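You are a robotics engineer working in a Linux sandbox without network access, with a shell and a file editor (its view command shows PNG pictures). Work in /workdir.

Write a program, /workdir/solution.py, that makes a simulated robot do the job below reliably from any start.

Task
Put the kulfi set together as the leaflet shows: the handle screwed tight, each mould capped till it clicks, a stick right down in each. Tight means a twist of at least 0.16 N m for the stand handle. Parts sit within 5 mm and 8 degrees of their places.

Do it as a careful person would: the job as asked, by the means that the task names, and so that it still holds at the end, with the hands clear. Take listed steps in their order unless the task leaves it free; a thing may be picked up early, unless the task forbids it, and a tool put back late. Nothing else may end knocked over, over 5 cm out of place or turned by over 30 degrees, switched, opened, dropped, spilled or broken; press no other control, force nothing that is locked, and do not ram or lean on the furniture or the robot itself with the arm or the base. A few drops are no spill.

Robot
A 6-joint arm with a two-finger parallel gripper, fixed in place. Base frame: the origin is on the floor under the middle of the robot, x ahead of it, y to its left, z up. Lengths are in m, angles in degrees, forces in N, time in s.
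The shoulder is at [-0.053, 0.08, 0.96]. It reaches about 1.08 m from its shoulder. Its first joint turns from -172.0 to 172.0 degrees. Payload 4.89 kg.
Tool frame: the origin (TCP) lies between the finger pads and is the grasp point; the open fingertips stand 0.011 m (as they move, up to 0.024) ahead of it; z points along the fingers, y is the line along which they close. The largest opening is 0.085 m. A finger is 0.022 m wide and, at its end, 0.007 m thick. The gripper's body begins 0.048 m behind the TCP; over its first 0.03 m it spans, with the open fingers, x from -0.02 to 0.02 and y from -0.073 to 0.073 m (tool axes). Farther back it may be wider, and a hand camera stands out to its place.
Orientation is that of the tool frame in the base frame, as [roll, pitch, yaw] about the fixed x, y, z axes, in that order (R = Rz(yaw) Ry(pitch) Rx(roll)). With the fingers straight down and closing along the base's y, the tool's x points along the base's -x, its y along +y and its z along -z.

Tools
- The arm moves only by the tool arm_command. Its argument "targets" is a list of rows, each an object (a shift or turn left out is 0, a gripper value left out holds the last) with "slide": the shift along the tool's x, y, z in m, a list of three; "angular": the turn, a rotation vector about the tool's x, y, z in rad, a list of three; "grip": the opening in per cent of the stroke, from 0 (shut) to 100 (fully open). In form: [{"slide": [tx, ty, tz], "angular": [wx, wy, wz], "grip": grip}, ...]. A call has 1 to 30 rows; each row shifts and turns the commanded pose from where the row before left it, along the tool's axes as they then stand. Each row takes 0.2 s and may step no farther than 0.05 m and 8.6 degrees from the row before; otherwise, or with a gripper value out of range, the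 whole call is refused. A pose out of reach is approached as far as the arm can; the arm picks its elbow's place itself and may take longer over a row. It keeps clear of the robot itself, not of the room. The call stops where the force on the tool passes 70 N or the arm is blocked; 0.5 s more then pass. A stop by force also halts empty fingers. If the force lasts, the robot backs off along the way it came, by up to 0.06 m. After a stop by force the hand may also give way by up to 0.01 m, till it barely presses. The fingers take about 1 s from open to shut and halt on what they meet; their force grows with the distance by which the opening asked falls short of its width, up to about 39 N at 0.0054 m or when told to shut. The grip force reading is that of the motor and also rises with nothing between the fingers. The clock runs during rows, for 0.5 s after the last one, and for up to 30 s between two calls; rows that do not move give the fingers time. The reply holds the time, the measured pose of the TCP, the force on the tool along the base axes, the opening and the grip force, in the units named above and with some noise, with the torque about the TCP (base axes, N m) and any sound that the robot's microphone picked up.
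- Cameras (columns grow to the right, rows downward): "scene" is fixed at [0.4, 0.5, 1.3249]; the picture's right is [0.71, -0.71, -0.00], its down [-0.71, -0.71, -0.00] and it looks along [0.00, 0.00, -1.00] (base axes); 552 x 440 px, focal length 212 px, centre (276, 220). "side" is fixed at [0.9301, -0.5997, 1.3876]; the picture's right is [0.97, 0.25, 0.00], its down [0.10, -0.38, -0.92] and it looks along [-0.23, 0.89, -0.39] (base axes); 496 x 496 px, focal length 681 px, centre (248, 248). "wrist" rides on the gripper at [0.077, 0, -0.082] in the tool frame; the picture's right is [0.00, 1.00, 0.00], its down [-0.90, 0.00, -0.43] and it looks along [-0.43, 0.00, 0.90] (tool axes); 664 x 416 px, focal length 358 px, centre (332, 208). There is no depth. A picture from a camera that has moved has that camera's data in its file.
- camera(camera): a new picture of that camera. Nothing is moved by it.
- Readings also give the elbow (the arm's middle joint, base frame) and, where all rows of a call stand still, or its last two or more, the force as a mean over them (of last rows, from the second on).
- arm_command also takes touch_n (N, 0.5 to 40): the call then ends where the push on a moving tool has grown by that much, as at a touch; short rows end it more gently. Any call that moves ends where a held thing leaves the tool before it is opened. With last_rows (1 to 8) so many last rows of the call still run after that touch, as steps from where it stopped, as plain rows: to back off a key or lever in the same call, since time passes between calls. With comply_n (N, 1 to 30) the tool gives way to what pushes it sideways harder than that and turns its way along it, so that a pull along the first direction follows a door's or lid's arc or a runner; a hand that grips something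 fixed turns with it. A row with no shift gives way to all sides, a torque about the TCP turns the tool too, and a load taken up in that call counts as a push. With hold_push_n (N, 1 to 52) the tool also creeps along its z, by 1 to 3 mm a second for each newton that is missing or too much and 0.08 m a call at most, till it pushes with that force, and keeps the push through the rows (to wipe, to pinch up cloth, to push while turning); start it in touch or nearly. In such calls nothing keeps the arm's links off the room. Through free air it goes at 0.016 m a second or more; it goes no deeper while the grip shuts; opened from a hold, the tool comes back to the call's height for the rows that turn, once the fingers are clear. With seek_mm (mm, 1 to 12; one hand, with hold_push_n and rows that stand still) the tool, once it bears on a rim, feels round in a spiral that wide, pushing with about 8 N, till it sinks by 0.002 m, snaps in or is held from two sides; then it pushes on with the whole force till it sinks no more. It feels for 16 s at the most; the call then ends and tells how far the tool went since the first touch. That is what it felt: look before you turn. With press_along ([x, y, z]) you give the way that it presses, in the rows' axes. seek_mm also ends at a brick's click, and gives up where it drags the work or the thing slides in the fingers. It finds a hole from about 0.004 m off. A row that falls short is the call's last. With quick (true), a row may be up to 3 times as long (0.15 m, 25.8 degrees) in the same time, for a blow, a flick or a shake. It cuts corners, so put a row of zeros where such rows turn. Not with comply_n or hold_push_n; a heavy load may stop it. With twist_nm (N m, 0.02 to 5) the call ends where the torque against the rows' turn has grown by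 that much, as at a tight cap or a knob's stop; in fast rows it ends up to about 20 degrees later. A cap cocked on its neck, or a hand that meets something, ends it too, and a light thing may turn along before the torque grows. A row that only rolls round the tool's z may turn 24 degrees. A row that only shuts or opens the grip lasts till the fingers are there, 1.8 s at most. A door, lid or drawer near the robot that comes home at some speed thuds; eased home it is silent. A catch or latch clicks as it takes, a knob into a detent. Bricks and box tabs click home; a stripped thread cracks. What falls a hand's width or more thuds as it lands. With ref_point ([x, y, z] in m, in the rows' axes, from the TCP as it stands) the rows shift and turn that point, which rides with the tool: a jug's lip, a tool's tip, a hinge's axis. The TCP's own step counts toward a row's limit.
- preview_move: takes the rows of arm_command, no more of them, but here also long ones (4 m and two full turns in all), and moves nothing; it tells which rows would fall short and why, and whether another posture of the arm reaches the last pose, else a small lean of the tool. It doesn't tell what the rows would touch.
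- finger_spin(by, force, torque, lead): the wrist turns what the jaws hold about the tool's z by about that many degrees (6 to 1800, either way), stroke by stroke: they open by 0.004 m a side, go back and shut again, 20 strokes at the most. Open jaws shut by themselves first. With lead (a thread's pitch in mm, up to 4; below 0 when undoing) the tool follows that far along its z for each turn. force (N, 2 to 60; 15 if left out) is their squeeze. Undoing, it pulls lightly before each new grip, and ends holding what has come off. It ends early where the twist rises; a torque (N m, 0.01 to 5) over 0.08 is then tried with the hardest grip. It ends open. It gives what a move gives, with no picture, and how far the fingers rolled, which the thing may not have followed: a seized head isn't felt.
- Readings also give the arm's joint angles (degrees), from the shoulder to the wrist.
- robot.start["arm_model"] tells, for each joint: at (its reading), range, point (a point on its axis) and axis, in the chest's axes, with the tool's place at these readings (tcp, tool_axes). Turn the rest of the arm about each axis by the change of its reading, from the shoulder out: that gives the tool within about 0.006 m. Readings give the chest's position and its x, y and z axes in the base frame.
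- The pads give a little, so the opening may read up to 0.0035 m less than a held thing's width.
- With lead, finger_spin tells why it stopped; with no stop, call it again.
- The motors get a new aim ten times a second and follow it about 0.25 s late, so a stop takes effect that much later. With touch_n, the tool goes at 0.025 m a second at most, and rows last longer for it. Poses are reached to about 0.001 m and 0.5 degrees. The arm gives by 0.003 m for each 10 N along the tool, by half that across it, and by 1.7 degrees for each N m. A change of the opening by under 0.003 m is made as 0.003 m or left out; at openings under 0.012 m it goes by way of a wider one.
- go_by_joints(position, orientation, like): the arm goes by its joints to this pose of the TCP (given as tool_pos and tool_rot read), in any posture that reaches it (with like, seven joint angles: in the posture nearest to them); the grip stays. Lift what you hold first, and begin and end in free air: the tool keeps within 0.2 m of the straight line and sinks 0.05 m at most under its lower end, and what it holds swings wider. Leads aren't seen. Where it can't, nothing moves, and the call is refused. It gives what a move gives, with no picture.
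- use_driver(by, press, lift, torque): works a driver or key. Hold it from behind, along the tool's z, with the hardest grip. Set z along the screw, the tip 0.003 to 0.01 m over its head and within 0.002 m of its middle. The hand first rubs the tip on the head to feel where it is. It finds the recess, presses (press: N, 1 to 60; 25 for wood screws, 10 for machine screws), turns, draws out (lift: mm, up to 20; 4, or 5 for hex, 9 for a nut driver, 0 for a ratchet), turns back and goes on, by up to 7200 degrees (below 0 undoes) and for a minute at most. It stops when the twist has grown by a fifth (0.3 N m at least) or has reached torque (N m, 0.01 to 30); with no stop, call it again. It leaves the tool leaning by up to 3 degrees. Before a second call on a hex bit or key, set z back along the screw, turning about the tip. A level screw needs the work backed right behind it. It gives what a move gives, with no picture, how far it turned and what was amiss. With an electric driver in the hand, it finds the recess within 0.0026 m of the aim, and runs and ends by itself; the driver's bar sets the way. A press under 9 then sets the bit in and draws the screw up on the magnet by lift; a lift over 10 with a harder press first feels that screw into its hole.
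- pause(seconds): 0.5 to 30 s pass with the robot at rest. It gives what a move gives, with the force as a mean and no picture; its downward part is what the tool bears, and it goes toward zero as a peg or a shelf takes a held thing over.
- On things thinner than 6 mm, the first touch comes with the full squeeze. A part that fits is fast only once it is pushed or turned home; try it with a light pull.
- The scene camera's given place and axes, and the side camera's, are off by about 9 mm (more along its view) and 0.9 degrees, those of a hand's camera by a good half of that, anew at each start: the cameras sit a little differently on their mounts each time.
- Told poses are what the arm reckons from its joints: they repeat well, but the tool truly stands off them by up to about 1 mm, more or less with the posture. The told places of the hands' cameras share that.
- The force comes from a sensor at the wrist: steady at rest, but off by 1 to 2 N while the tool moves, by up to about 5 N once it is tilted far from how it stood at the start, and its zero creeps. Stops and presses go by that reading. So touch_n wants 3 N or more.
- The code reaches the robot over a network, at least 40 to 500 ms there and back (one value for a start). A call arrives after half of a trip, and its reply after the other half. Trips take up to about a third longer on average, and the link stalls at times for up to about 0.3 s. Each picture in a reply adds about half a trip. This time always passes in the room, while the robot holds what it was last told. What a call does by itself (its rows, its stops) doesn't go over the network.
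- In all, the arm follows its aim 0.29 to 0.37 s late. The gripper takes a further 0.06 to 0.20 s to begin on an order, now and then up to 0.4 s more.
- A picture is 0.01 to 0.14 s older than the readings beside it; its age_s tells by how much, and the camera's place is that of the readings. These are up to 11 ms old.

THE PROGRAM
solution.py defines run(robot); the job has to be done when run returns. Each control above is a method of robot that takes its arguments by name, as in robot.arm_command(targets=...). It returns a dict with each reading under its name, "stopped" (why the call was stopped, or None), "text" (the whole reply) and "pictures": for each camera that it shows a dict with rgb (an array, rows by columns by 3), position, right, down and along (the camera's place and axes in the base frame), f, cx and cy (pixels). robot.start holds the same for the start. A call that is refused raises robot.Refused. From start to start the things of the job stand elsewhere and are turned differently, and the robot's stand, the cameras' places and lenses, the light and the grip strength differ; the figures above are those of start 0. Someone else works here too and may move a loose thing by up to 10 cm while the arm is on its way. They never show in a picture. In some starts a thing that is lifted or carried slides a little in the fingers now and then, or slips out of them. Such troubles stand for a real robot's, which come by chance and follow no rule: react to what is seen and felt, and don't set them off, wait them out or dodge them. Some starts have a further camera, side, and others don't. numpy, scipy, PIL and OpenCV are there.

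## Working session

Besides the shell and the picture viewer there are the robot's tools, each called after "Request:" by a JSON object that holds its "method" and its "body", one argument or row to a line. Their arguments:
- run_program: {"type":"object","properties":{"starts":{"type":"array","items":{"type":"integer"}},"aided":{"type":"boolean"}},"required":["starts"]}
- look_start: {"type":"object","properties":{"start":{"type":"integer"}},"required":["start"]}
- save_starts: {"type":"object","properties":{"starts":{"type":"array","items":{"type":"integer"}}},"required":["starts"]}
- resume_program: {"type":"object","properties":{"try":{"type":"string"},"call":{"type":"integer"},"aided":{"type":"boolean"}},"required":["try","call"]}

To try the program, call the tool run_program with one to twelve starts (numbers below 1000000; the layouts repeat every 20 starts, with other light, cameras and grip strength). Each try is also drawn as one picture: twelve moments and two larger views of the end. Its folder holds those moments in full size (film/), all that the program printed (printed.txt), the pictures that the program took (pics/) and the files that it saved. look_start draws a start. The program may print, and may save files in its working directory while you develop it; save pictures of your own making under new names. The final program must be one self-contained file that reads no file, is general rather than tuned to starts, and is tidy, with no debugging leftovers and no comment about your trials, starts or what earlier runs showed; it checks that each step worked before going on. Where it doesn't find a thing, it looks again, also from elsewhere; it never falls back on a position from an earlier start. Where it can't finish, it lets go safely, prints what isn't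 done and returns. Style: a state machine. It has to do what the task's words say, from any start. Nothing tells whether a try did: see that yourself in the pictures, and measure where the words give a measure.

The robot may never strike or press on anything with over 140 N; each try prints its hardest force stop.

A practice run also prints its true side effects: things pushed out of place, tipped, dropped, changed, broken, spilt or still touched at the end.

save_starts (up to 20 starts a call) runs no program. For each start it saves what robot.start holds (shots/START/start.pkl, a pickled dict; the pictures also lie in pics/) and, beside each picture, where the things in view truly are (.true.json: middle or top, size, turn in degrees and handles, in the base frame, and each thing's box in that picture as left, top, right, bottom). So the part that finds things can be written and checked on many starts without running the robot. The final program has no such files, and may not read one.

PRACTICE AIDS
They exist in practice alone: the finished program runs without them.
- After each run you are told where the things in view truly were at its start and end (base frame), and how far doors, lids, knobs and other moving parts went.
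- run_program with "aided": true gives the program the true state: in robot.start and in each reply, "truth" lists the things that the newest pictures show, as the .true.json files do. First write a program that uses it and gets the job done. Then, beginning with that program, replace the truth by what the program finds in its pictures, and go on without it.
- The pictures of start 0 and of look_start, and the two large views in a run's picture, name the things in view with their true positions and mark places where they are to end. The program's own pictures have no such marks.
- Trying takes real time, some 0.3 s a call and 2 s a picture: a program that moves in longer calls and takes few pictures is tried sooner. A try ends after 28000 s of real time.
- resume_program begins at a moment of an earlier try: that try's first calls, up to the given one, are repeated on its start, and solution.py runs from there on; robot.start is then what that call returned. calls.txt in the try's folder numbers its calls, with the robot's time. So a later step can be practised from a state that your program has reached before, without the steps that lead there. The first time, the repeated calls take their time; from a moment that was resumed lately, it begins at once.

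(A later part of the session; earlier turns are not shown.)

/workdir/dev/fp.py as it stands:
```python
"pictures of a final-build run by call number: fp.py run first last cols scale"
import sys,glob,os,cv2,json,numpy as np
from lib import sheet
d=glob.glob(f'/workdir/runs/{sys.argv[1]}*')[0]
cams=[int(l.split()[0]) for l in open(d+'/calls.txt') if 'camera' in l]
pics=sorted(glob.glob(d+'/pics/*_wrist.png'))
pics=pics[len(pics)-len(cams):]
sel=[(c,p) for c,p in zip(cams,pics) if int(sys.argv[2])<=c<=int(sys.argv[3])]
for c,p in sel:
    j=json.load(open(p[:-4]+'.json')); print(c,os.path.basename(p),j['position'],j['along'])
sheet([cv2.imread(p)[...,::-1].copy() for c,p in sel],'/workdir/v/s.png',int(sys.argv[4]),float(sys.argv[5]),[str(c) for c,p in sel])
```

```bash
cd /workdir/dev; cat src/j_job.py; cat rec.py
```

```text
# ---------------------------------------------------------------- the job

State = enum.Enum("State", "SURVEY DRAW_IN PLATE HANDLE TIGHTEN MOULD CAP CLICK STICK CHECK RECOVER END")
EASY_REACH = 0.86       # how far from the base the stand may be for the hand to work on it upright
TWIST = 0.25            # N m for the handle
LEAD = 1.25             # mm, the pitch of its thread
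PATIENCE = 10           # setbacks in a row after which the job is given up


class Job:
    """The state machine. Each state does one step; what is then still undone decides the next."""

    def __init__(self, robot):
        self.hand = Hand(robot)
        self.world, self.arm, self.kinematics = self.hand.world, self.hand.arm, self.hand.kinematics
        self.surveys = self.setbacks = self.furthest = 0
        self.tried = collections.Counter()      # what was tried since the last step that worked
        self.doubtful = None                    # the part that the last setback was about
        self.silent_caps = 0                    # pressed with full force, but not heard to click
        self.checked = False
        self.troubles = (Setback, robot.Refused, ValueError, cv2.error)
        self.steps = {
            State.SURVEY: self.survey, State.DRAW_IN: self.draw_in, State.TIGHTEN: self.tighten,
            State.CLICK: self.click, State.CHECK: self.check, State.RECOVER: self.recover,
            **{State[kind.name.upper()]: functools.partial(self.mount, kind) for kind in SEATS}}

    def run(self):
        state = State.SURVEY
        while state is not State.END and self.setbacks < PATIENCE:
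            state = self.hand.robot.checkpoint(self, state); LOG("STATE", state.name)  # DEV
            try:
                self.steps[state]()
                state = self.next_state()
            except self.troubles as trouble:
                print(f"{state.name.lower()}: {trouble}")
                LOG("SETBACK", trouble)  # DEV
                self.setbacks += 1
                self.doubtful = getattr(trouble, "doubtful", None)
                state = State.RECOVER
            progress = sum(1 + part.fast for part in self.world.parts if part.slot is not None)
            if progress > self.furthest:
                self.furthest, self.setbacks = progress, 0
                self.tried.clear()
        self.finish()

    def undone(self):
        """The steps that are still to be done, in the leaflet's order."""
        world = self.world
        for kind in SEATS:
            seated = [part for part in world.of(kind) if part.slot is not None]
            if kind is CAP and not all(part.fast for part in seated):
                yield State.CLICK
            if len(seated) < COUNTS[kind]:
                yield State[kind.name.upper()]
            if kind is HANDLE and not any(part.fast for part in seated):
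                yield State.TIGHTEN
        if not self.checked:
            yield State.CHECK

    def next_state(self):
        if not self.world.anchor or self.world.astray:
            return State.SURVEY
        state = next(self.undone(), State.END)
        kind = next((kind for kind in SEATS if kind.name == state.name.lower()), None)
        if kind and not self.world.loose(kind):
            return State.SURVEY
        if kind and self.kinematics.radius(self.world.anchor.middle) > EASY_REACH + 0.01:
            return State.DRAW_IN
        return state

    def survey(self):
        self.setbacks += 2 * (self.surveys > 0)
        self.surveys += 1
        self.hand.survey(self.surveys - 1)
        self.study_stand()

    def study_stand(self):
        """The hexagon on the stand's post only shows from close by."""
        stand = self.world.anchor
        if stand and stand.kind is STAND and not self.world.astray:
            self.hand.confirm(stand, self.hand.views_of(stand.middle + 0.02 * UP, 0.17, (-80, 0, 80)))

    def study_lying(self, part):
        """Looks closely at a part that isn't upright; a poor fit has it sought anew, once."""
        plain = self.hand.confirm(part, self.hand.views_of(part.middle, 0.22, (-60, 60)), 0.015)
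        if not plain and not self.tried[part.kind]:
            self.tried[part.kind] += 1
            raise Setback(f"it is unclear how the {part.kind.name} lies", part)

    def recover(self):
        """Empties the hand and looks at the place of the trouble; a doubtful loose part is sought anew."""
        world, hand, doubtful = self.world, self.hand, self.doubtful
        place = doubtful.middle if doubtful else self.arm.pose[:3, 3] * [1, 1, 0] + world.height * UP
        if hand.held:
            hand.put_back()
        if doubtful in world.parts and doubtful.slot is None:
            world.parts.remove(doubtful)
        if world.table:
            hand.look_round(place, doubtful)
            if world.anchor and norm(world.anchor.middle - place) < 0.2:
                self.study_stand()

    def draw_in(self):
        """Slides the stand nearer, by the topmost part that is fixed to it."""
        world, hand = self.world, self.hand
        top = world.seated(HANDLE) or world.anchor
        shift = (EASY_REACH - self.kinematics.radius(top.middle)) * self.kinematics.outward(top.middle)
        ways = hand.planner(top).transfers(top.kind, top.pose, [(shifted(top.pose, shift), 0, 0)])
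        way = min(ways, key=lambda way: way.cost, default=None)
        if way is None:
            raise Setback("the stand is out of reach", top)
        hand.grasp(top, way.tool, way.grip.width)
        before = self.arm.pose
        self.arm.move(shifted(self.arm.aim, shift), 0.006)
        self.arm.set_gap(way.grip.width + SLACK)
        world.put(world.anchor, shifted(world.anchor.pose, (self.arm.pose - before)[:3, 3] * [1, 1, 0]))
        hand.withdraw(top)
        hand.confirm(world.anchor, hand.views_of(world.anchor.middle, 0.18, (-80, 0, 80)), 0.01)

    def doubt(self, way):
        """A way's cost, raised if its like has been tried in vain."""
        return way.cost + self.tried[way.grip] + self.tried[way.grip.width]

    def least_doubt(self, ways):
        return min(map(self.doubt, ways), default=np.inf)

    def detours(self, planner, part, goals):
        """Ways to first bring a part somewhere else, where it can be gripped better."""
        kind = part.kind
        stages = planner.stages(kind, STAGES[kind])
        drawn = [shifted(part.pose, sign * length * unit(part.pose[:3, 2] * [1, 1, 0]))
                 for length in (0.02, 0.04, 0.06, 0.08) for sign in (1, -1)
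                 if kind is HANDLE and rest_of(kind, part.pose).lying]
        if not stages:
            return
        onward = planner.onward_costs(kind, stages + drawn, goals)
        ends = [(stage, cost + 3 * planner.terrain.exposure(stage) - 1, None)
                for stage, cost in zip(stages, onward)]
        yield from planner.transfers(kind, part.pose, ends)
        if drawn:
            yield from planner.drags(part.pose, list(zip(drawn, np.minimum(onward[len(stages):], 30))))

    def choose(self, part):
        """The best way to take a part into the set, or to a free spot for a better grip; or None."""
        world, kind, planner = self.world, part.kind, self.hand.planner(part)
        goals = [(world.goal(kind, slot), slot) for slot in world.open_slots(kind)]
        far_first = 40 * (part.pose[2, 2] > 0.9)
        farthest = max(self.kinematics.radius(goal[:3, 3]) for goal, _ in goals)
        ends = [(goal, min(2, far_first * (farthest - self.kinematics.radius(goal[:3, 3]))), slot)
                for goal, slot in goals]
        starts = [part.pose]
        if kind is STICK and rest_of(kind, part.pose).lying:        # either end may be its top
            starts.append(part.pose @ pose(turn([0, 1, 0], np.array(180.0)), kind.length * UP))
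        part.pose, ways = min(((start, list(planner.transfers(kind, start, ends))) for start in starts),
                              key=lambda option: self.least_doubt(option[1]))
        if self.least_doubt(ways) > 7:
            ways += self.detours(planner, part, [goal for goal, _ in goals])
        for way in sorted(ways, key=self.doubt):
            if all(planner.way_out(kind, place, place @ way.tool, way.grip.width + SLACK) is not None
                   for place in (part.pose, way.end)):
                return way
        return None

    def mount(self, kind):
        """Takes one part of a kind into the set; those that lie go first, then the nearest."""
        world, hand = self.world, self.hand
        self.checked = False
        parts = sorted(world.loose(kind), key=lambda part: (
            part.pose[2, 2] > 0.9, norm(part.middle - world.anchor.middle)))
        for part in parts:
            if part.pose[2, 2] < 0.995:
                self.study_lying(part)
            way = self.choose(part)
            if way:
                break
        else:
            world.table.clear_round(parts[0], 0.035)    # next time, touch has to tell if there is room
            raise Setback(f"no grip on the {kind.name} was found", parts[0])
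        LOG("way", kind.name, part.middle, "cost", way.cost, "slot", way.slot, "width", way.grip.width, "pitch", angle(way.tool[:3, 2], -UP), "tilts", [angle((p @ way.tool)[:3, 2], -UP) for p in (part.pose, way.end)])  # DEV
        self.tried.update([way.grip, way.grip.width])
        self.setbacks += 0.5 * (way.slot is None)       # detours can't go on for ever
        if not way.grip.width:
            hand.drag(part, way)
            hand.seek_anew(part)
            return
        hand.pick(part, way)
        if way.slot is None:
            hand.offer(way.end, CLOTH)
            hand.let_go()
            hand.seek_anew(part)
            return
        self.arm.heard = ""
        hand.offer(way.end, SEATS[kind], world.support(kind, way.slot))
        if kind is CAP:
            part.fast = hand.press(self.clicked)
        hand.let_go()
        part.pose, part.slot = aligned(kind, part.pose, world.goal(kind, way.slot)), way.slot
        if not world.refit(part, [hand.snap()]):
            hand.confirm(part, hand.views_of(part.middle))

    def clicked(self):
        return any(sound in self.arm.heard for sound in ("snap", "click"))

    def from_above(self, part, height, gap, tilts=(0, 10, 20)):
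        """The tool's pose, in a part's frame, with the fingertips on its axis at a height."""
        grips = []
        for tilt in tilts:
            rotation = turn([0, 1, 0], np.array(180.0 - tilt))
            grips.append(Grip(pose(rotation, height * UP - fingertip(gap) * rotation[:, 2]), gap, 0))
        costs = self.hand.planner(part).site_costs(part.kind, part.pose, grips, 0.05)
        if not np.isfinite(costs.min()):
            raise Setback(f"the {part.kind.name} can't be reached from above", part)
        k, spin = np.unravel_index(costs.argmin(), costs.shape)
        return SPINS[spin] @ grips[k].tool

    def tighten(self):
        """Screws the handle down until the twist rises, and sees that it has sunk."""
        world, hand, handle = self.world, self.hand, self.world.seated(HANDLE)
        hand.reach_for(handle, self.from_above(handle, 0.079, HANDLE.width, (0,)), HANDLE.width + SLACK)
        for _ in range(4):
            self.arm.spin(720, force=15, torque=TWIST, lead=LEAD)
            if self.arm.stopped:
                break
        tight = "torque" in (self.arm.stopped or "")
        hand.withdraw(handle)
        views = hand.views_of(handle.middle, 0.2, (-70, 70))
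        hand.confirm(world.anchor, views)
        handle.pose = shifted(world.goal(HANDLE, 0), -THREAD / 2 * UP)
        hand.confirm(handle, views)
        sunk = (world.goal(HANDLE, 0) - handle.pose)[2, 3]
        LOG("sunk", sunk, tight)  # DEV
        if not tight or sunk < THREAD / 2:
            raise Setback("the handle did not screw down tight", handle)
        handle.fast = True

    def click(self):
        """Presses a seated cap that has not been heard to click."""
        cap = next(part for part in self.world.of(CAP) if part.slot is not None and not part.fast)
        hand = self.hand
        hand.reach_for(cap, self.from_above(cap, CAP.length + 0.008, 0), 0)
        self.arm.heard = ""
        touched = hand.feel([shifted(self.arm.aim, -0.02 * UP)])
        clicked = touched and hand.press(self.clicked)
        hand.withdraw(cap)
        if not touched:
            raise Setback("the fingertips did not meet the cap", cap)
        self.silent_caps += not clicked
        cap.fast = True

    def check(self):
        """Looks the finished set over."""
        world = self.world
        views = self.hand.views_of(world.anchor.middle + 0.06 * UP, 0.28)
        for part in [world.anchor] + world.of(CAP) + world.of(STICK):
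            self.hand.confirm(part, views)
        self.checked = True

    def finish(self):
        """Lets go, takes the hand clear and tells what is not done."""
        try:
            if self.hand.held:
                self.hand.put_back()
            self.hand.go_home()
        except self.troubles as trouble:
            print(f"while taking the hand clear: {trouble}")
        undone = [state.name.lower() for state in self.undone()]
        if self.silent_caps:
            undone.append(f"no click was heard from {self.silent_caps} of the caps")
        print("Not done: " + ", ".join(undone) if undone else "The kulfi set is put together.")


def run(robot):
    robot = Recorder(robot); globals()["LOG"] = robot.log; np.set_printoptions(suppress=True, precision=3, linewidth=250, legacy="1.25")  # DEV
    Job(robot).run()


# ======== DEV ONLY: recording proxy
import pickle as _pickle, time as _time, traceback as _tb
class Recorder:
    def __init__(s, robot):
        s._r=robot; s.start=robot.start; s.Refused=robot.Refused; s._n=0; s._last=robot.start; s.tag=''
        s._log=open('log.txt','w',buffering=1); s._pk=open('calls.pkl','wb')
        _pickle.dump(('start',{},{k:v for k,v in robot.start.items() if k!='pictures'},''),s._pk)
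    def log(s,*a): print('   #',*a,file=s._log)
    def __getattr__(s,name):
        f=getattr(s._r,name)
        def call(**kw):
            r=f(**kw); s._n+=1
            d={k:v for k,v in r.items() if k not in('text','pictures')}
            if name=='camera':
                p=dict(list(r['pictures'].values())[0]); p['rgb']=cv2.imencode('.webp',p['rgb'],[cv2.IMWRITE_WEBP_QUALITY,101])[1]; d['picture']=p
                print(s._n,'camera',s.tag,file=s._log)
            elif 'tool_pos' in r:
                s._last=r
                o={k:v for k,v in kw.items() if k!='targets'}
                print(s._n,name[:11],len(kw.get('targets',[])),o or '',r['tool_pos'],'j6',r['joint angles'][6],'F',r['wrist_force'],'Mz',r['moment'][2],'g',r['finger_gap'],r['grasp_force'],'t',r['time'],(r['stopped'] or '')[:110],r.get('heard',''),file=s._log)
            _pickle.dump((name,kw,d,s.tag),s._pk); s._pk.flush()
            return r
        return call

    def checkpoint(s, job, state):
        import os, zlib
        W=job.world; K={k.name:k for k in COUNTS}
        if s._n==0 and s.start['time']>1 and os.path.exists('/workdir/dev/resume.txt'):
            d=_pickle.loads(zlib.decompress(open(eval(open('/workdir/dev/resume.txt').read())[int(os.getcwd().split('start')[-1].split('_')[0])],'rb').read()))
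            W.parts=[Part(K[n],*rest) for n,*rest in d['parts']]; W.mount,W.white,W.height,W.block=d['misc']
            W.table=Table.__new__(Table); W.table.__dict__=d['table']; c=Chart.__new__(Chart); c.__dict__=d['table']['chart']; W.table.chart=c
            job.arm.aim,job.arm.grip=d['arm']; job.surveys=1
            job.hand.held=next((p for p in W.parts if p.in_hand is not None),None); job.hand.origin=d['origin']
            job.doubtful=W.parts[d['doubtful']] if d['doubtful'] is not None else None
            s.start=_pickle.load(open(f"/workdir/shots/{int(os.getcwd().split('start')[-1].split('_')[0])%20}/start.pkl",'rb'))
            return State[d['state']]
        if W.table is not None:
            d=dict(parts=[(p.kind.name,p.pose,p.slot,p.fast,p.in_hand) for p in W.parts],misc=(W.mount,W.white,W.height,W.block),table=W.table.__dict__|{'chart':W.table.chart.__dict__},
                   arm=(job.arm.aim,job.arm.grip),state=state.name,origin=job.hand.origin,doubtful=W.parts.index(job.doubtful) if job.doubtful in W.parts else None)
            open(f'state{s._n}.z','wb').write(zlib.compress(_pickle.dumps(d),1))
        return state
```

```bash
cd /workdir/dev; cat src/b_arm.py src/h_world.py
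```

```text
# ---------------------------------------------------------------- the arm

class Kinematics:
    """Closed-form joints of the arm, elbow up, with lengths from the robot's own model."""

    def __init__(self, start):
        model = start["arm_model"]
        points = np.array(model["point"]) + start["chest position"]
        axes = np.array(model["axis"])
        tcp = np.array(model["tcp"]) + start["chest position"]
        self.base = points[0]
        self.offset = dot(points[5] - self.base, axes[1])
        self.upper = norm(np.cross(points[3] - points[1], axes[1]))
        self.fore = norm(np.cross(points[4] - points[3], axes[1]))
        self.wrist = abs(dot(points[6] - points[5], axes[5]))
        self.hand = dot(tcp - points[5], axes[6])
        self.limits = np.array(model["range"])[[0, 1, 3, 4, 5, 6]]

    def outward(self, position):
        return unit((position - self.base) * [1, 1, 0])

    def radius(self, position):
        return norm((position - self.base)[..., :2])

    def _plane(self, position, z):
        """The wrist's centre, the first joint, and the axes of the joints around the wrist."""
        centre = position - self.hand * z
        first = bearing(centre - self.base) - np.degrees(
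            np.arcsin(np.clip(self.offset / self.radius(centre), -1, 1)))
        side = heading(first + 90)
        return centre, first, side, unit(np.cross(side, z))

    def tool_pose(self, position, z, roll):
        """The pose with the fingers along z and the last joint at the given reading."""
        back = self._plane(position, z)[3]
        a = np.radians(roll)[..., None]
        return pose(frame(z, back * np.cos(a) + np.cross(z, back) * np.sin(a)), position)

    def roll(self, poses):
        x, z = poses[..., :3, 0], poses[..., :3, 2]
        back = self._plane(poses[..., :3, 3], z)[3]
        return np.degrees(np.arctan2(dot(np.cross(back, x), z), dot(back, x)))

    def solve(self, poses):
        """Spare reach in m (below zero where a pose can't be taken) and points along the links."""
        z = poses[..., :3, 2]
        centre, first, side, back = self._plane(poses[..., :3, 3], z)
        outer = centre + self.wrist * back
        inner = outer - self.offset * side
        ahead = heading(first)
        span = norm(inner - self.base)
        lean = np.arctan2(dot(inner - self.base, ahead), (inner - self.base)[..., 2])
        bend = np.arccos(np.clip((span ** 2 - self.upper ** 2 - self.fore ** 2)
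                                 / (2 * self.upper * self.fore), -1, 1))
        second = lean - np.arctan2(self.fore * np.sin(bend), self.upper + self.fore * np.cos(bend))
        tip = np.arctan2(-back[..., 2], -dot(back, ahead))
        joints = np.stack([first, np.degrees(second), np.degrees(bend),
                           np.degrees(second + bend + tip), angle(side, z), self.roll(poses)], -1)
        inside = np.all((joints > self.limits[:, 0] + 2) & (joints < self.limits[:, 1] - 2), -1)
        inside &= (abs(joints[..., 4] - 90) < 72) & (joints[..., 2] < 145)
        spare = np.minimum(self.upper + self.fore - span,     # a nearly straight wrist has none either
                           ramp(abs(joints[..., 4] - 90), 62, 57) * 0.03)
        elbow = self.base + self.upper * (ahead * np.sin(second)[..., None]
                                          + UP * np.cos(second)[..., None])
        links = np.stack([centre + 0.035 * z, centre - 0.015 * (z + back), (centre + outer) / 2,
                          outer + 0.015 * back, (outer + inner) / 2, inner - 0.015 * side,
                          0.88 * inner + 0.12 * elbow, 0.75 * inner + 0.25 * elbow], -2)
        return np.where(inside, spare, -1.0), links

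    def between(self, a, b, bulge=0.0):
        """Poses from a to b that swing round the base and keep the last joint within its range."""
        start, end = a[:3, 3], b[:3, 3]
        rolls = self.roll(np.stack([a, b]))
        swing = wrap(bearing(end - self.base) - bearing(start - self.base))
        count = max((norm(end - start) + 2 * abs(bulge)) / 0.008, angle(a[:3, 2], b[:3, 2]) / 2,
                    abs(rolls[1] - rolls[0]) / 4)
        t = np.linspace(0, 1, int(count) + 2)[:, None]
        back, forth = turn(UP, np.array(-swing)), turn(UP, swing * t[:, 0])

        def blend(p, q):
            return np.einsum("nij,nj->ni", forth, (1 - t) * p + t * (back @ q))

        places = self.base + blend(start - self.base, end - self.base)
        return self.tool_pose(places + bulge * np.sin(np.pi * t) * self.outward(places),
                              unit(blend(a[:3, 2], b[:3, 2])),
                              rolls[0] + t[:, 0] * (rolls[1] - rolls[0]))


def straight(a, b, spacing=0.004):
    """Poses on the straight line from a to b."""
    rotation = turn_between(a, b)
    count = max(norm(b[:3, 3] - a[:3, 3]) / spacing, np.degrees(norm(rotation)) / 2)
    t = np.linspace(0, 1, int(count) + 2)[:, None]
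    return pose(a[:3, :3] @ Rotation.from_rotvec(t * rotation).as_matrix(),
                (1 - t) * a[:3, 3] + t * b[:3, 3])


class Arm:
    """Turns poses into rows, and keeps track of the commanded pose that rows start from."""

    STROKE = 0.085

    def __init__(self, robot):
        self.robot = robot
        self.grip = 100.0
        self.heard = ""
        self.note(robot.start)
        self.aim = self.pose

    def note(self, reply):
        self.reply = reply
        self.pose = pose(Rotation.from_euler("xyz", reply["tool_rot"], degrees=True).as_matrix(),
                         reply["tool_pos"])
        self.gap = reply["finger_gap"]
        self.force = np.array(reply.get("mean force", reply["wrist_force"]))
        self.heard += str(reply.get("heard", ""))
        self.stopped = next((key for key in reply if "leant" in key), reply["stopped"])

    @property
    def gripping(self):
        return self.grip == 0 and self.gap > 0.003 and self.reply["grasp_force"] > 8

    def follow(self, path, step=0.04, **options):
        """Goes along the poses of a path; tells whether it got to their end without a stop."""
        lengths = [max(norm(b[:3, 3] - a[:3, 3]) / step,
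                       np.degrees(norm(turn_between(a, b))) / min(8.0, step * 400))
                   for a, b in zip(path, path[1:])]
        progress = np.concatenate([[0], np.cumsum(lengths)])
        count = max(1, int(np.ceil(progress[-1])))
        places = np.interp(np.linspace(0, progress[-1], count + 1)[1:], progress, range(len(path)))
        poses = []
        for place in places:
            i = min(int(place), len(path) - 2)
            a, b, t = path[i], path[i + 1], place - i
            poses.append(pose(a[:3, :3] @ Rotation.from_rotvec(t * turn_between(a, b)).as_matrix(),
                              (1 - t) * a[:3, 3] + t * b[:3, 3]))
        poses.append(poses[-1])
        for first in range(0, len(poses), 30):
            rows = []
            for target in poses[first:first + 30]:
                slide = (inverse(self.aim) @ target)[:3, 3]
                rows.append({"slide": slide.tolist(), "grip": self.grip,
                             "angular": turn_between(self.aim, target).tolist()})
                self.aim = target
            self.note(self.robot.arm_command(targets=rows, **options))
            if self.stopped:
                self.aim = self.pose
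                return False
        return True

    def move(self, target, step=0.04, **options):
        return self.follow(np.stack([self.aim, target]), step, **options)

    def settle(self):
        """With nothing pushing on the tool, its measured pose corrects the reckoned aim."""
        off = norm(self.pose[:3, 3] - self.aim[:3, 3])
        share = 0.4 if off < 0.002 else 1.0
        self.aim = pose(self.aim[:3, :3] @ Rotation.from_rotvec(
            share * turn_between(self.aim, self.pose)).as_matrix(),
            (1 - share) * self.aim[:3, 3] + share * self.pose[:3, 3])

    def by_joints(self, target):
        """Goes to a pose in a posture like the one that the arm had at the start."""
        orientation = Rotation.from_matrix(target[:3, :3]).as_euler("xyz", degrees=True)
        self.note(self.robot.go_by_joints(position=target[:3, 3].tolist(), orientation=orientation.tolist(),
                                          like=list(self.robot.start["joint angles"])))
        self.aim = self.pose

    def set_gap(self, gap):
        self.grip = float(np.clip(100 * gap / self.STROKE, 0, 100))
        self.note(self.robot.arm_command(targets=[{"grip": self.grip}]))

    def spin(self, degrees, **options):
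        """Turns what is between the fingers, stroke by stroke."""
        self.note(self.robot.finger_spin(by=degrees, **options))
        self.aim, self.grip = self.pose, min(100.0, 100 * self.gap / self.STROKE)


# ---------------------------------------------------------------- what is where

@dataclass
class Seat:
    """How a part goes down into its place; lengths in m."""
    depth: float            # from where it first can touch down to its seat
    hover: float            # the gap over that first touch at which the camera shows it well
    slack: float            # how far short of its seat it may stop and still be in
    support: Kind = None    # the part that it goes on or into
    height: float = 0.0     # of its foot over the support's foot
    count: int = 1
    drop: float = 0.0       # how high over its seat it may be let go, if the fingers touch first


SEATS = {
    PLATE: Seat(0.031, 0.045, 0.005, STAND, 0.042),
    HANDLE: Seat(0.008, 0.020, 0.004, PLATE, 0.023),
    MOULD: Seat(0.039, 0.020, 0.010, PLATE, -0.035, 6),
    CAP: Seat(0.008, 0.060, 0.0045, MOULD, 0.067, 6),
    STICK: Seat(0.0855, 0.040, 0.005, CAP, -0.0635, 6),
}
CLOTH = Seat(0.004, 0.026, 0.006, drop=0.018)       # a free spot on the table
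ORIGIN = Seat(0.035, 0.020, 0.012, drop=0.006)      # where a part was taken from, be it a rack or a hole
COUNTS = {STAND: 1, **{kind: seat.count for kind, seat in SEATS.items()}}
PERCHES = (0.020, 0.042)    # heights at which a fallen part may lie on other things
THREAD = 0.005      # how far the handle sinks as it is screwed on
SHIFTS_IN_HAND = [      # ever wider spreads for the fit of a held part, in tool axes
    (0.6, 0.3, 0.8, 0.2, 0.4, 0.3), (1.5, 0.4, 2.5, 0.5, 2, 1.5), (3, 0.4, 5, 1, 8, 4), (4, 1, 6, 2, 10, 9)]


@dataclass(eq=False)
class Part:
    kind: Kind
    pose: np.ndarray
    slot: int = None            # which of its kind's places in the set it has taken
    fast: bool = False          # screwed tight, or clicked
    in_hand: np.ndarray = None  # its pose in the tool's frame, while it is held

    @property
    def middle(self):
        return carry(self.pose, self.kind.middle)

    def shown(self, view):
        """The share of it that lies within a picture and clear of the fingers."""
        return view.sees(carry(self.pose, self.kind.skin(0.012))).mean()

    def overlaps(self, other):
        if self.kind is other.kind and norm(self.middle - other.middle) < max(0.015, 0.6 * self.kind.width):
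            return True
        return any(b.kind.contains(carry(inverse(b.pose) @ a.pose, a.kind.skin(0.004)), 0.002).mean() > 0.12
                   for a, b in ((self, other), (other, self)))


class World:
    """The parts and the table as the wrist camera has shown them."""

    def __init__(self, height):
        self.height = height
        self.mount = self.white = self.table = None
        self.parts = []
        self.hunches = []       # places where a missing part may be, for a closer look
        self.block = np.zeros((0, 3))
        self.astray = False     # whether the set has been moved and not yet found again

    def of(self, kind):
        return [part for part in self.parts if part.kind is kind]

    def loose(self, kind):
        return [part for part in self.of(kind) if part.slot is None]

    def seated(self, kind, slot=0):
        return next((part for part in self.of(kind) if part.slot == slot), None)

    def missing(self):
        return [kind for kind, count in COUNTS.items() if len(self.of(kind)) < count]

    @property
    def anchor(self):
        """The part by which the whole set is followed."""
        return self.seated(PLATE) or self.seated(STAND)

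    def support(self, kind, slot):
        under = SEATS[kind].support
        return self.seated(under, slot if COUNTS[under] > 1 else 0)

    def goal(self, kind, slot):
        support = self.support(kind, slot).pose
        aside = MM * HOLES[slot] * (kind is MOULD)
        return pose(frame(UP, support[:3, 0]), carry(support, aside) + SEATS[kind].height * UP)

    def open_slots(self, kind):
        return [slot for slot in range(COUNTS[kind])
                if kind in SEATS and self.support(kind, slot) and not self.seated(kind, slot)]

    def terrain(self, *without):
        standing = [part for part in self.parts if part.in_hand is None and part not in without]
        return Terrain(self.table, standing, self.block)

    def develop(self, view):
        view.mount(self.mount)
        view.develop(self.white)

    def fit(self, part, views, spread, axes=None, pivot=None):
        """The part's pose by these pictures and its score, which is None if they hardly show it."""
        views = sorted((view for view in views if part.shown(view) > 0.15),
                       key=lambda view: norm(view.eye - part.middle) / part.shown(view))[:6]
        blockers = [other for other in self.parts if other is not part
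                    and norm((other.middle - part.middle)[:2]) < 0.12 + other.kind.width / 2]
        if axes is None:
            axes = turn(UP, bearing(part.pose[:3, 2]))
        fit = EdgeFit(part.kind, views, spread, axes, blockers, pivot)
        place, score = fit.run(part.pose)
        if part.kind is STICK:      # so thin a thing must not be taken to lie below the cloth
            place = shifted(place, max(0, self.height - carry(place, STICK.skin(0.006))[:, 2].min()) * UP)
        return place, (score if fit.count >= 25 else None)

    def put(self, part, place):
        """Notes a part's new pose; the rest of the set goes along with its anchor."""
        if part is self.anchor:
            motion = place @ inverse(part.pose)
            for other in self.parts:
                if other.slot is not None and other is not part:
                    other.pose = motion @ other.pose
        part.pose = place

    def refit(self, part, views):
        """Whether the part is about where it was thought to be; None if the pictures can't tell."""
        rest = rest_of(part.kind, part.pose)
        spread, axes = np.array(rest.spread, float), None
        if part.slot is not None:
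            spread = np.minimum(spread, (2, 2, 1.5, 0.2, 0.2, 20))
        if len(views) == 1:     # one picture can't tell how far off a thing is
            sight = part.middle - views[0].eye
            if part.slot is not None and angle(sight, -UP) > 55:
                spread, axes = np.minimum(spread, (0.2, 2, 2, 1, 1, 2)), turn(UP, bearing(sight))
            else:
                spread = np.minimum(spread, (2, 2, 0.3, 1, 1, 2))
        place, score = self.fit(part, views, spread, axes)
        LOG("refit", part.kind.name, part.slot, len(views), score, (place - part.pose)[:3, 3] / MM, np.degrees(turn_between(part.pose, place)))  # DEV
        if score is None or 0.6 * rest.least < score < rest.least:
            return None
        if score >= rest.least:
            self.put(part, place)
        return bool(score >= rest.least)

    def refit_held(self, part, view):
        """Finds how the part sits in the fingers; a wider shift needs a clearly better fit."""
        part.pose = view.tool @ part.in_hand
        pads = carry(inverse(part.in_hand), (fingertip(view.gap) - 0.008) * UP)
        fits = [self.fit(part, [view], spread, view.tool[:3, :3], pads) for spread in SHIFTS_IN_HAND]
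        scores = np.array([score or 0 for _, score in fits])
        if scores.max() < 0.31:
            LOG("held", part.kind.name, scores)  # DEV
            raise Setback(f"the {part.kind.name} is not seen where the fingers should hold it")
        part.pose = fits[np.argmax(scores - 0.045 * np.arange(len(fits)))][0]
        LOG("held", part.kind.name, scores, (inverse(view.tool) @ part.pose - part.in_hand)[:3, 3] / MM, np.degrees(turn_between(view.tool @ part.in_hand, part.pose)))  # DEV
        part.in_hand = inverse(view.tool) @ part.pose

    def search(self, kind, views, chart, perched):
        """Adds missing parts that the pictures show: in the set, on the table, or perched on things."""
        for slot in self.open_slots(kind):
            part = Part(kind, self.goal(kind, slot), slot)
            if len(self.of(kind)) < COUNTS[kind] and self.refit(part, views):
                self.parts.append(part)
        wanted = COUNTS[kind] - len(self.of(kind))
        finder = Finder(views, chart, self.height + np.array(PERCHES if perched else (0, MAT)))
        rests = [rest for rest in RESTS if rest.kind is kind and (rest.lying or kind is CAP or not perched)]
        found, unsure = [], []
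        for rest in rests if wanted else ():
            guesses = finder.candidates(rest, COUNTS[kind] + 5)
            for (place, direction), surface in itertools.product(guesses, finder.surfaces):
                part = Part(kind, resting(kind, rest.tilt, place + surface * UP, direction))
                if not any(part.overlaps(other) for other in self.parts):
                    part.pose, score = self.fit(part, views, np.multiply(rest.spread, 1 + perched))
                    margin = (score or 0) - rest.least - 0.06 * perched
                    sure = margin >= 0 and sum(part.shown(view) > 0.6 for view in views) >= 2
                    (found if sure else unsure).append((margin, part))
        chosen = self.apart(found)
        LOG("search", kind.name + "^" * perched, wanted, [(round(margin, 2), round(angle(p.pose[:3, 2], UP)), p.middle) for margin, p in chosen])  # DEV
        for _, part in chosen[:wanted]:
            part.slot = 0 if kind is STAND else None
            self.parts.append(part)
        if len(chosen) < wanted:
            self.hunches += [part.middle for _, part in self.apart(unsure)[:1 if perched else wanted + 2]]

    def apart(self, fits):
        """The fits, best first, that take the room neither of a better one nor of a known part."""
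        kept = []
        for margin, part in sorted(fits, key=lambda fit: -fit[0]):
            if not any(part.overlaps(other) for other in self.parts + [other for _, other in kept]):
                kept.append((margin, part))
        return kept

    def follow_set(self, views, chart):
        """Finds the set again after it was moved, or else the bare stand; tells whether it did."""
        anchor = self.anchor
        rest = rest_of(anchor.kind, anchor.pose)
        before = anchor.pose
        for place, _ in Finder(views, chart, [before[2, 3]]).candidates(rest, 3):
            self.put(anchor, pose(before[:3, :3], place + before[2, 3] * UP))
            if self.refit(anchor, views):
                return True
            self.put(anchor, before)
        known, self.parts = self.parts, [part for part in self.parts if part.slot is None]
        self.search(STAND, views, chart, False)
        if self.anchor:
            return True
        self.parts = known
        return False

    def update(self, views, chart, doubtful=None):
        """Refits what is known, forgets what is gone, and looks for what is missing."""
        if self.anchor:
            seen = self.refit(self.anchor, views)
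            moved = seen is False or (self.astray and not seen)
            self.astray = moved and not self.follow_set(views, chart)
        if self.astray:
            return
        for part in list(self.parts):
            in_view = part.slot is None and sum(part.shown(view) for view in views) > 1.7
            if (in_view or part is doubtful) and self.refit(part, views) is False:
                self.parts.remove(part)
        self.hunches = []
        for perched in (False, True):
            for kind in self.missing():
                self.search(kind, views, chart, perched)
        sticks = [part.middle for part in self.loose(STICK) if part.pose[2, 2] > 0.9]
        if len(sticks) == COUNTS[STICK]:
            self.block = stick_block(np.array(sticks), self.height)

    def explain_table(self):
        """The known parts account for the hidden cloth round them."""
        for part in self.parts:
            self.table.clear_round(part, 0.02 if part.kind is STAND else 0.055)


def stick_block(sticks, table):
    """Points over the top of the block that the sticks stand in."""
    centre, size, direction = cv2.minAreaRect(np.float32(sticks[:, :2] / MM))
    x, y = np.meshgrid(*(np.arange(-side / 2 - 14, side / 2 + 14, 0.7) for side in size))
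    top = np.column_stack([x.ravel(), y.ravel(), np.full(x.size, 38)])
    return MM * (top @ turn(UP, np.array(direction)).T + [*centre, 0]) + table * UP
```

```bash
cd /workdir/dev; python fp.py 044_start61008 60 200 6 0.45 | tail -50; cat x6.py; cat resume.txt.bak; ls resume.txt
```

```text
62 077_wrist.png [0.451, 0.7006, 0.9648] [0.2697, 0.3376, -0.9018]
64 080_wrist.png [0.5274, 0.7023, 0.9645] [-0.2868, 0.3253, -0.9011]
68 084_wrist.png [0.1476, 0.8614, 0.9617] [-0.3172, 0.5702, -0.7578]
71 088_wrist.png [0.0241, 0.8822, 0.9669] [0.4133, 0.4441, -0.795]
75 093_wrist.png [0.0914, 0.8527, 0.8968] [0.0249, 0.7144, -0.6992]
77 095_wrist.png [0.0947, 0.8679, 0.8542] [0.0247, 0.7143, -0.6994]
83 102_wrist.png [0.406, 0.674, 0.9493] [0.5728, 0.5189, -0.6345]
92 113_wrist.png [0.0934, 0.8669, 0.9075] [0.0246, 0.7139, -0.6998]
99 121_wrist.png [0.5336, 0.6587, 1.0421] [-0.2246, 0.368, -0.9023]
101 124_wrist.png [0.4201, 0.6662, 1.0427] [0.2677, 0.3365, -0.9028]
104 127_wrist.png [0.3887, 0.7758, 1.0413] [0.407, -0.1398, -0.9026]
106 129_wrist.png [0.4404, 0.7763, 0.9759] [0.3782, -0.208, -0.9021]
108 131_wrist.png [0.4544, 0.7056, 0.9761] [0.2699, 0.3381, -0.9016]
111 135_wrist.png [0.5265, 0.7075, 0.976] [-0.2866, 0.3255, -0.901]
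115 140_wrist.png [0.1487, 0.8624, 0.9606] [-0.3208, 0.5691, -0.757]
118 143_wrist.png [0.0245, 0.8835, 0.9668] [0.4144, 0.4439, -0.7946]
122 148_wrist.png [0.1495, 0.8612, 0.8921] [-0.3153, 0.6724, -0.6697]
124 150_wrist.png [0.1435, 0.877, 0.8495] [-0.3133, 0.6797, -0.6632]
130 157_wrist.png [0.4417, 0.6399, 0.9389] [0.3308, 0.7582, -0.562]
139 167_wrist.png [0.1429, 0.878, 0.9046] [-0.308, 0.6803, -0.665]
146 175_wrist.png [0.5357, 0.6541, 1.0413] [-0.223, 0.3699, -0.9019]
148 177_wrist.png [0.4226, 0.6625, 1.0416] [0.2712, 0.3353, -0.9022]
150 179_wrist.png [0.3915, 0.7711, 1.0416] [0.4056, -0.1361, -0.9038]
152 181_wrist.png [0.4404, 0.7763, 0.976] [0.375, -0.2063, -0.9038]
154 183_wrist.png [0.4539, 0.7064, 0.9762] [0.2678, 0.335, -0.9034]
156 186_wrist.png [0.5262, 0.7081, 0.9761] [-0.2836, 0.3229, -0.9029]
160 190_wrist.png [0.1475, 0.8629, 0.9606] [-0.3155, 0.5714, -0.7576]
163 193_wrist.png [0.0248, 0.8841, 0.9669] [0.4123, 0.4454, -0.7948]
166 197_wrist.png [0.0736, 0.9987, 0.9469] [0.1222, -0.093, -0.9882]
168 199_wrist.png [0.0754, 1.0133, 0.9049] [0.1162, -0.0865, -0.9895]
175 207_wrist.png [0.5146, 0.7451, 1.0126] [-0.0066, 0.0012, -1.0]
180 212_wrist.png [0.4965, 0.7493, 0.9789] [-0.0057, 0.0012, -1.0]
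183 215_wrist.png [0.3397, 0.7844, 1.0088] [-0.1849, 0.6226, -0.7604]
186 219_wrist.png [0.1922, 0.8443, 1.0155] [0.5034, 0.3442, -0.7925]
188 222_wrist.png [0.181, 0.8578, 1.0384] [0.5052, 0.2749, -0.818]
191 225_wrist.png [0.2431, 0.7669, 1.0112] [0.2391, 0.6712, -0.7016]
194 228_wrist.png [0.354, 0.7881, 1.0297] [-0.2455, 0.5768, -0.7791]
196 230_wrist.png [0.3392, 0.7889, 1.0079] [-0.1928, 0.6247, -0.7568]
199 234_wrist.png [0.1915, 0.8492, 1.0153] [0.5021, 0.3436, -0.7937]
# dev experiment: resume a try with the saved state of a like one, in RECOVER
import os as _os
_cp=Recorder.checkpoint
def checkpoint(s,job,state):
    first=s._n==0
    state=_cp(s,job,state)
    if first:
        job.arm.aim=job.arm.pose; job.arm.grip=0.0
        W=job.world; job.doubtful=min(W.loose(STICK),key=lambda p:norm(p.middle[:2]-[0.195,0.753])); W.parts.remove(job.doubtful); job.doubtful=None
        return State.RECOVER
    return state
Recorder.checkpoint=checkpoint
_next=Job.next_state
def next_state(self):
    return State.END if sum(p.slot is not None for p in self.world.of(STICK))>=3 else _next(self)
Job.next_state=next_state
PATIENCE=4
{52343:'/workdir/runs/035_start52343/state362.z'}ls: cannot access 'resume.txt': No such file or directory
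```

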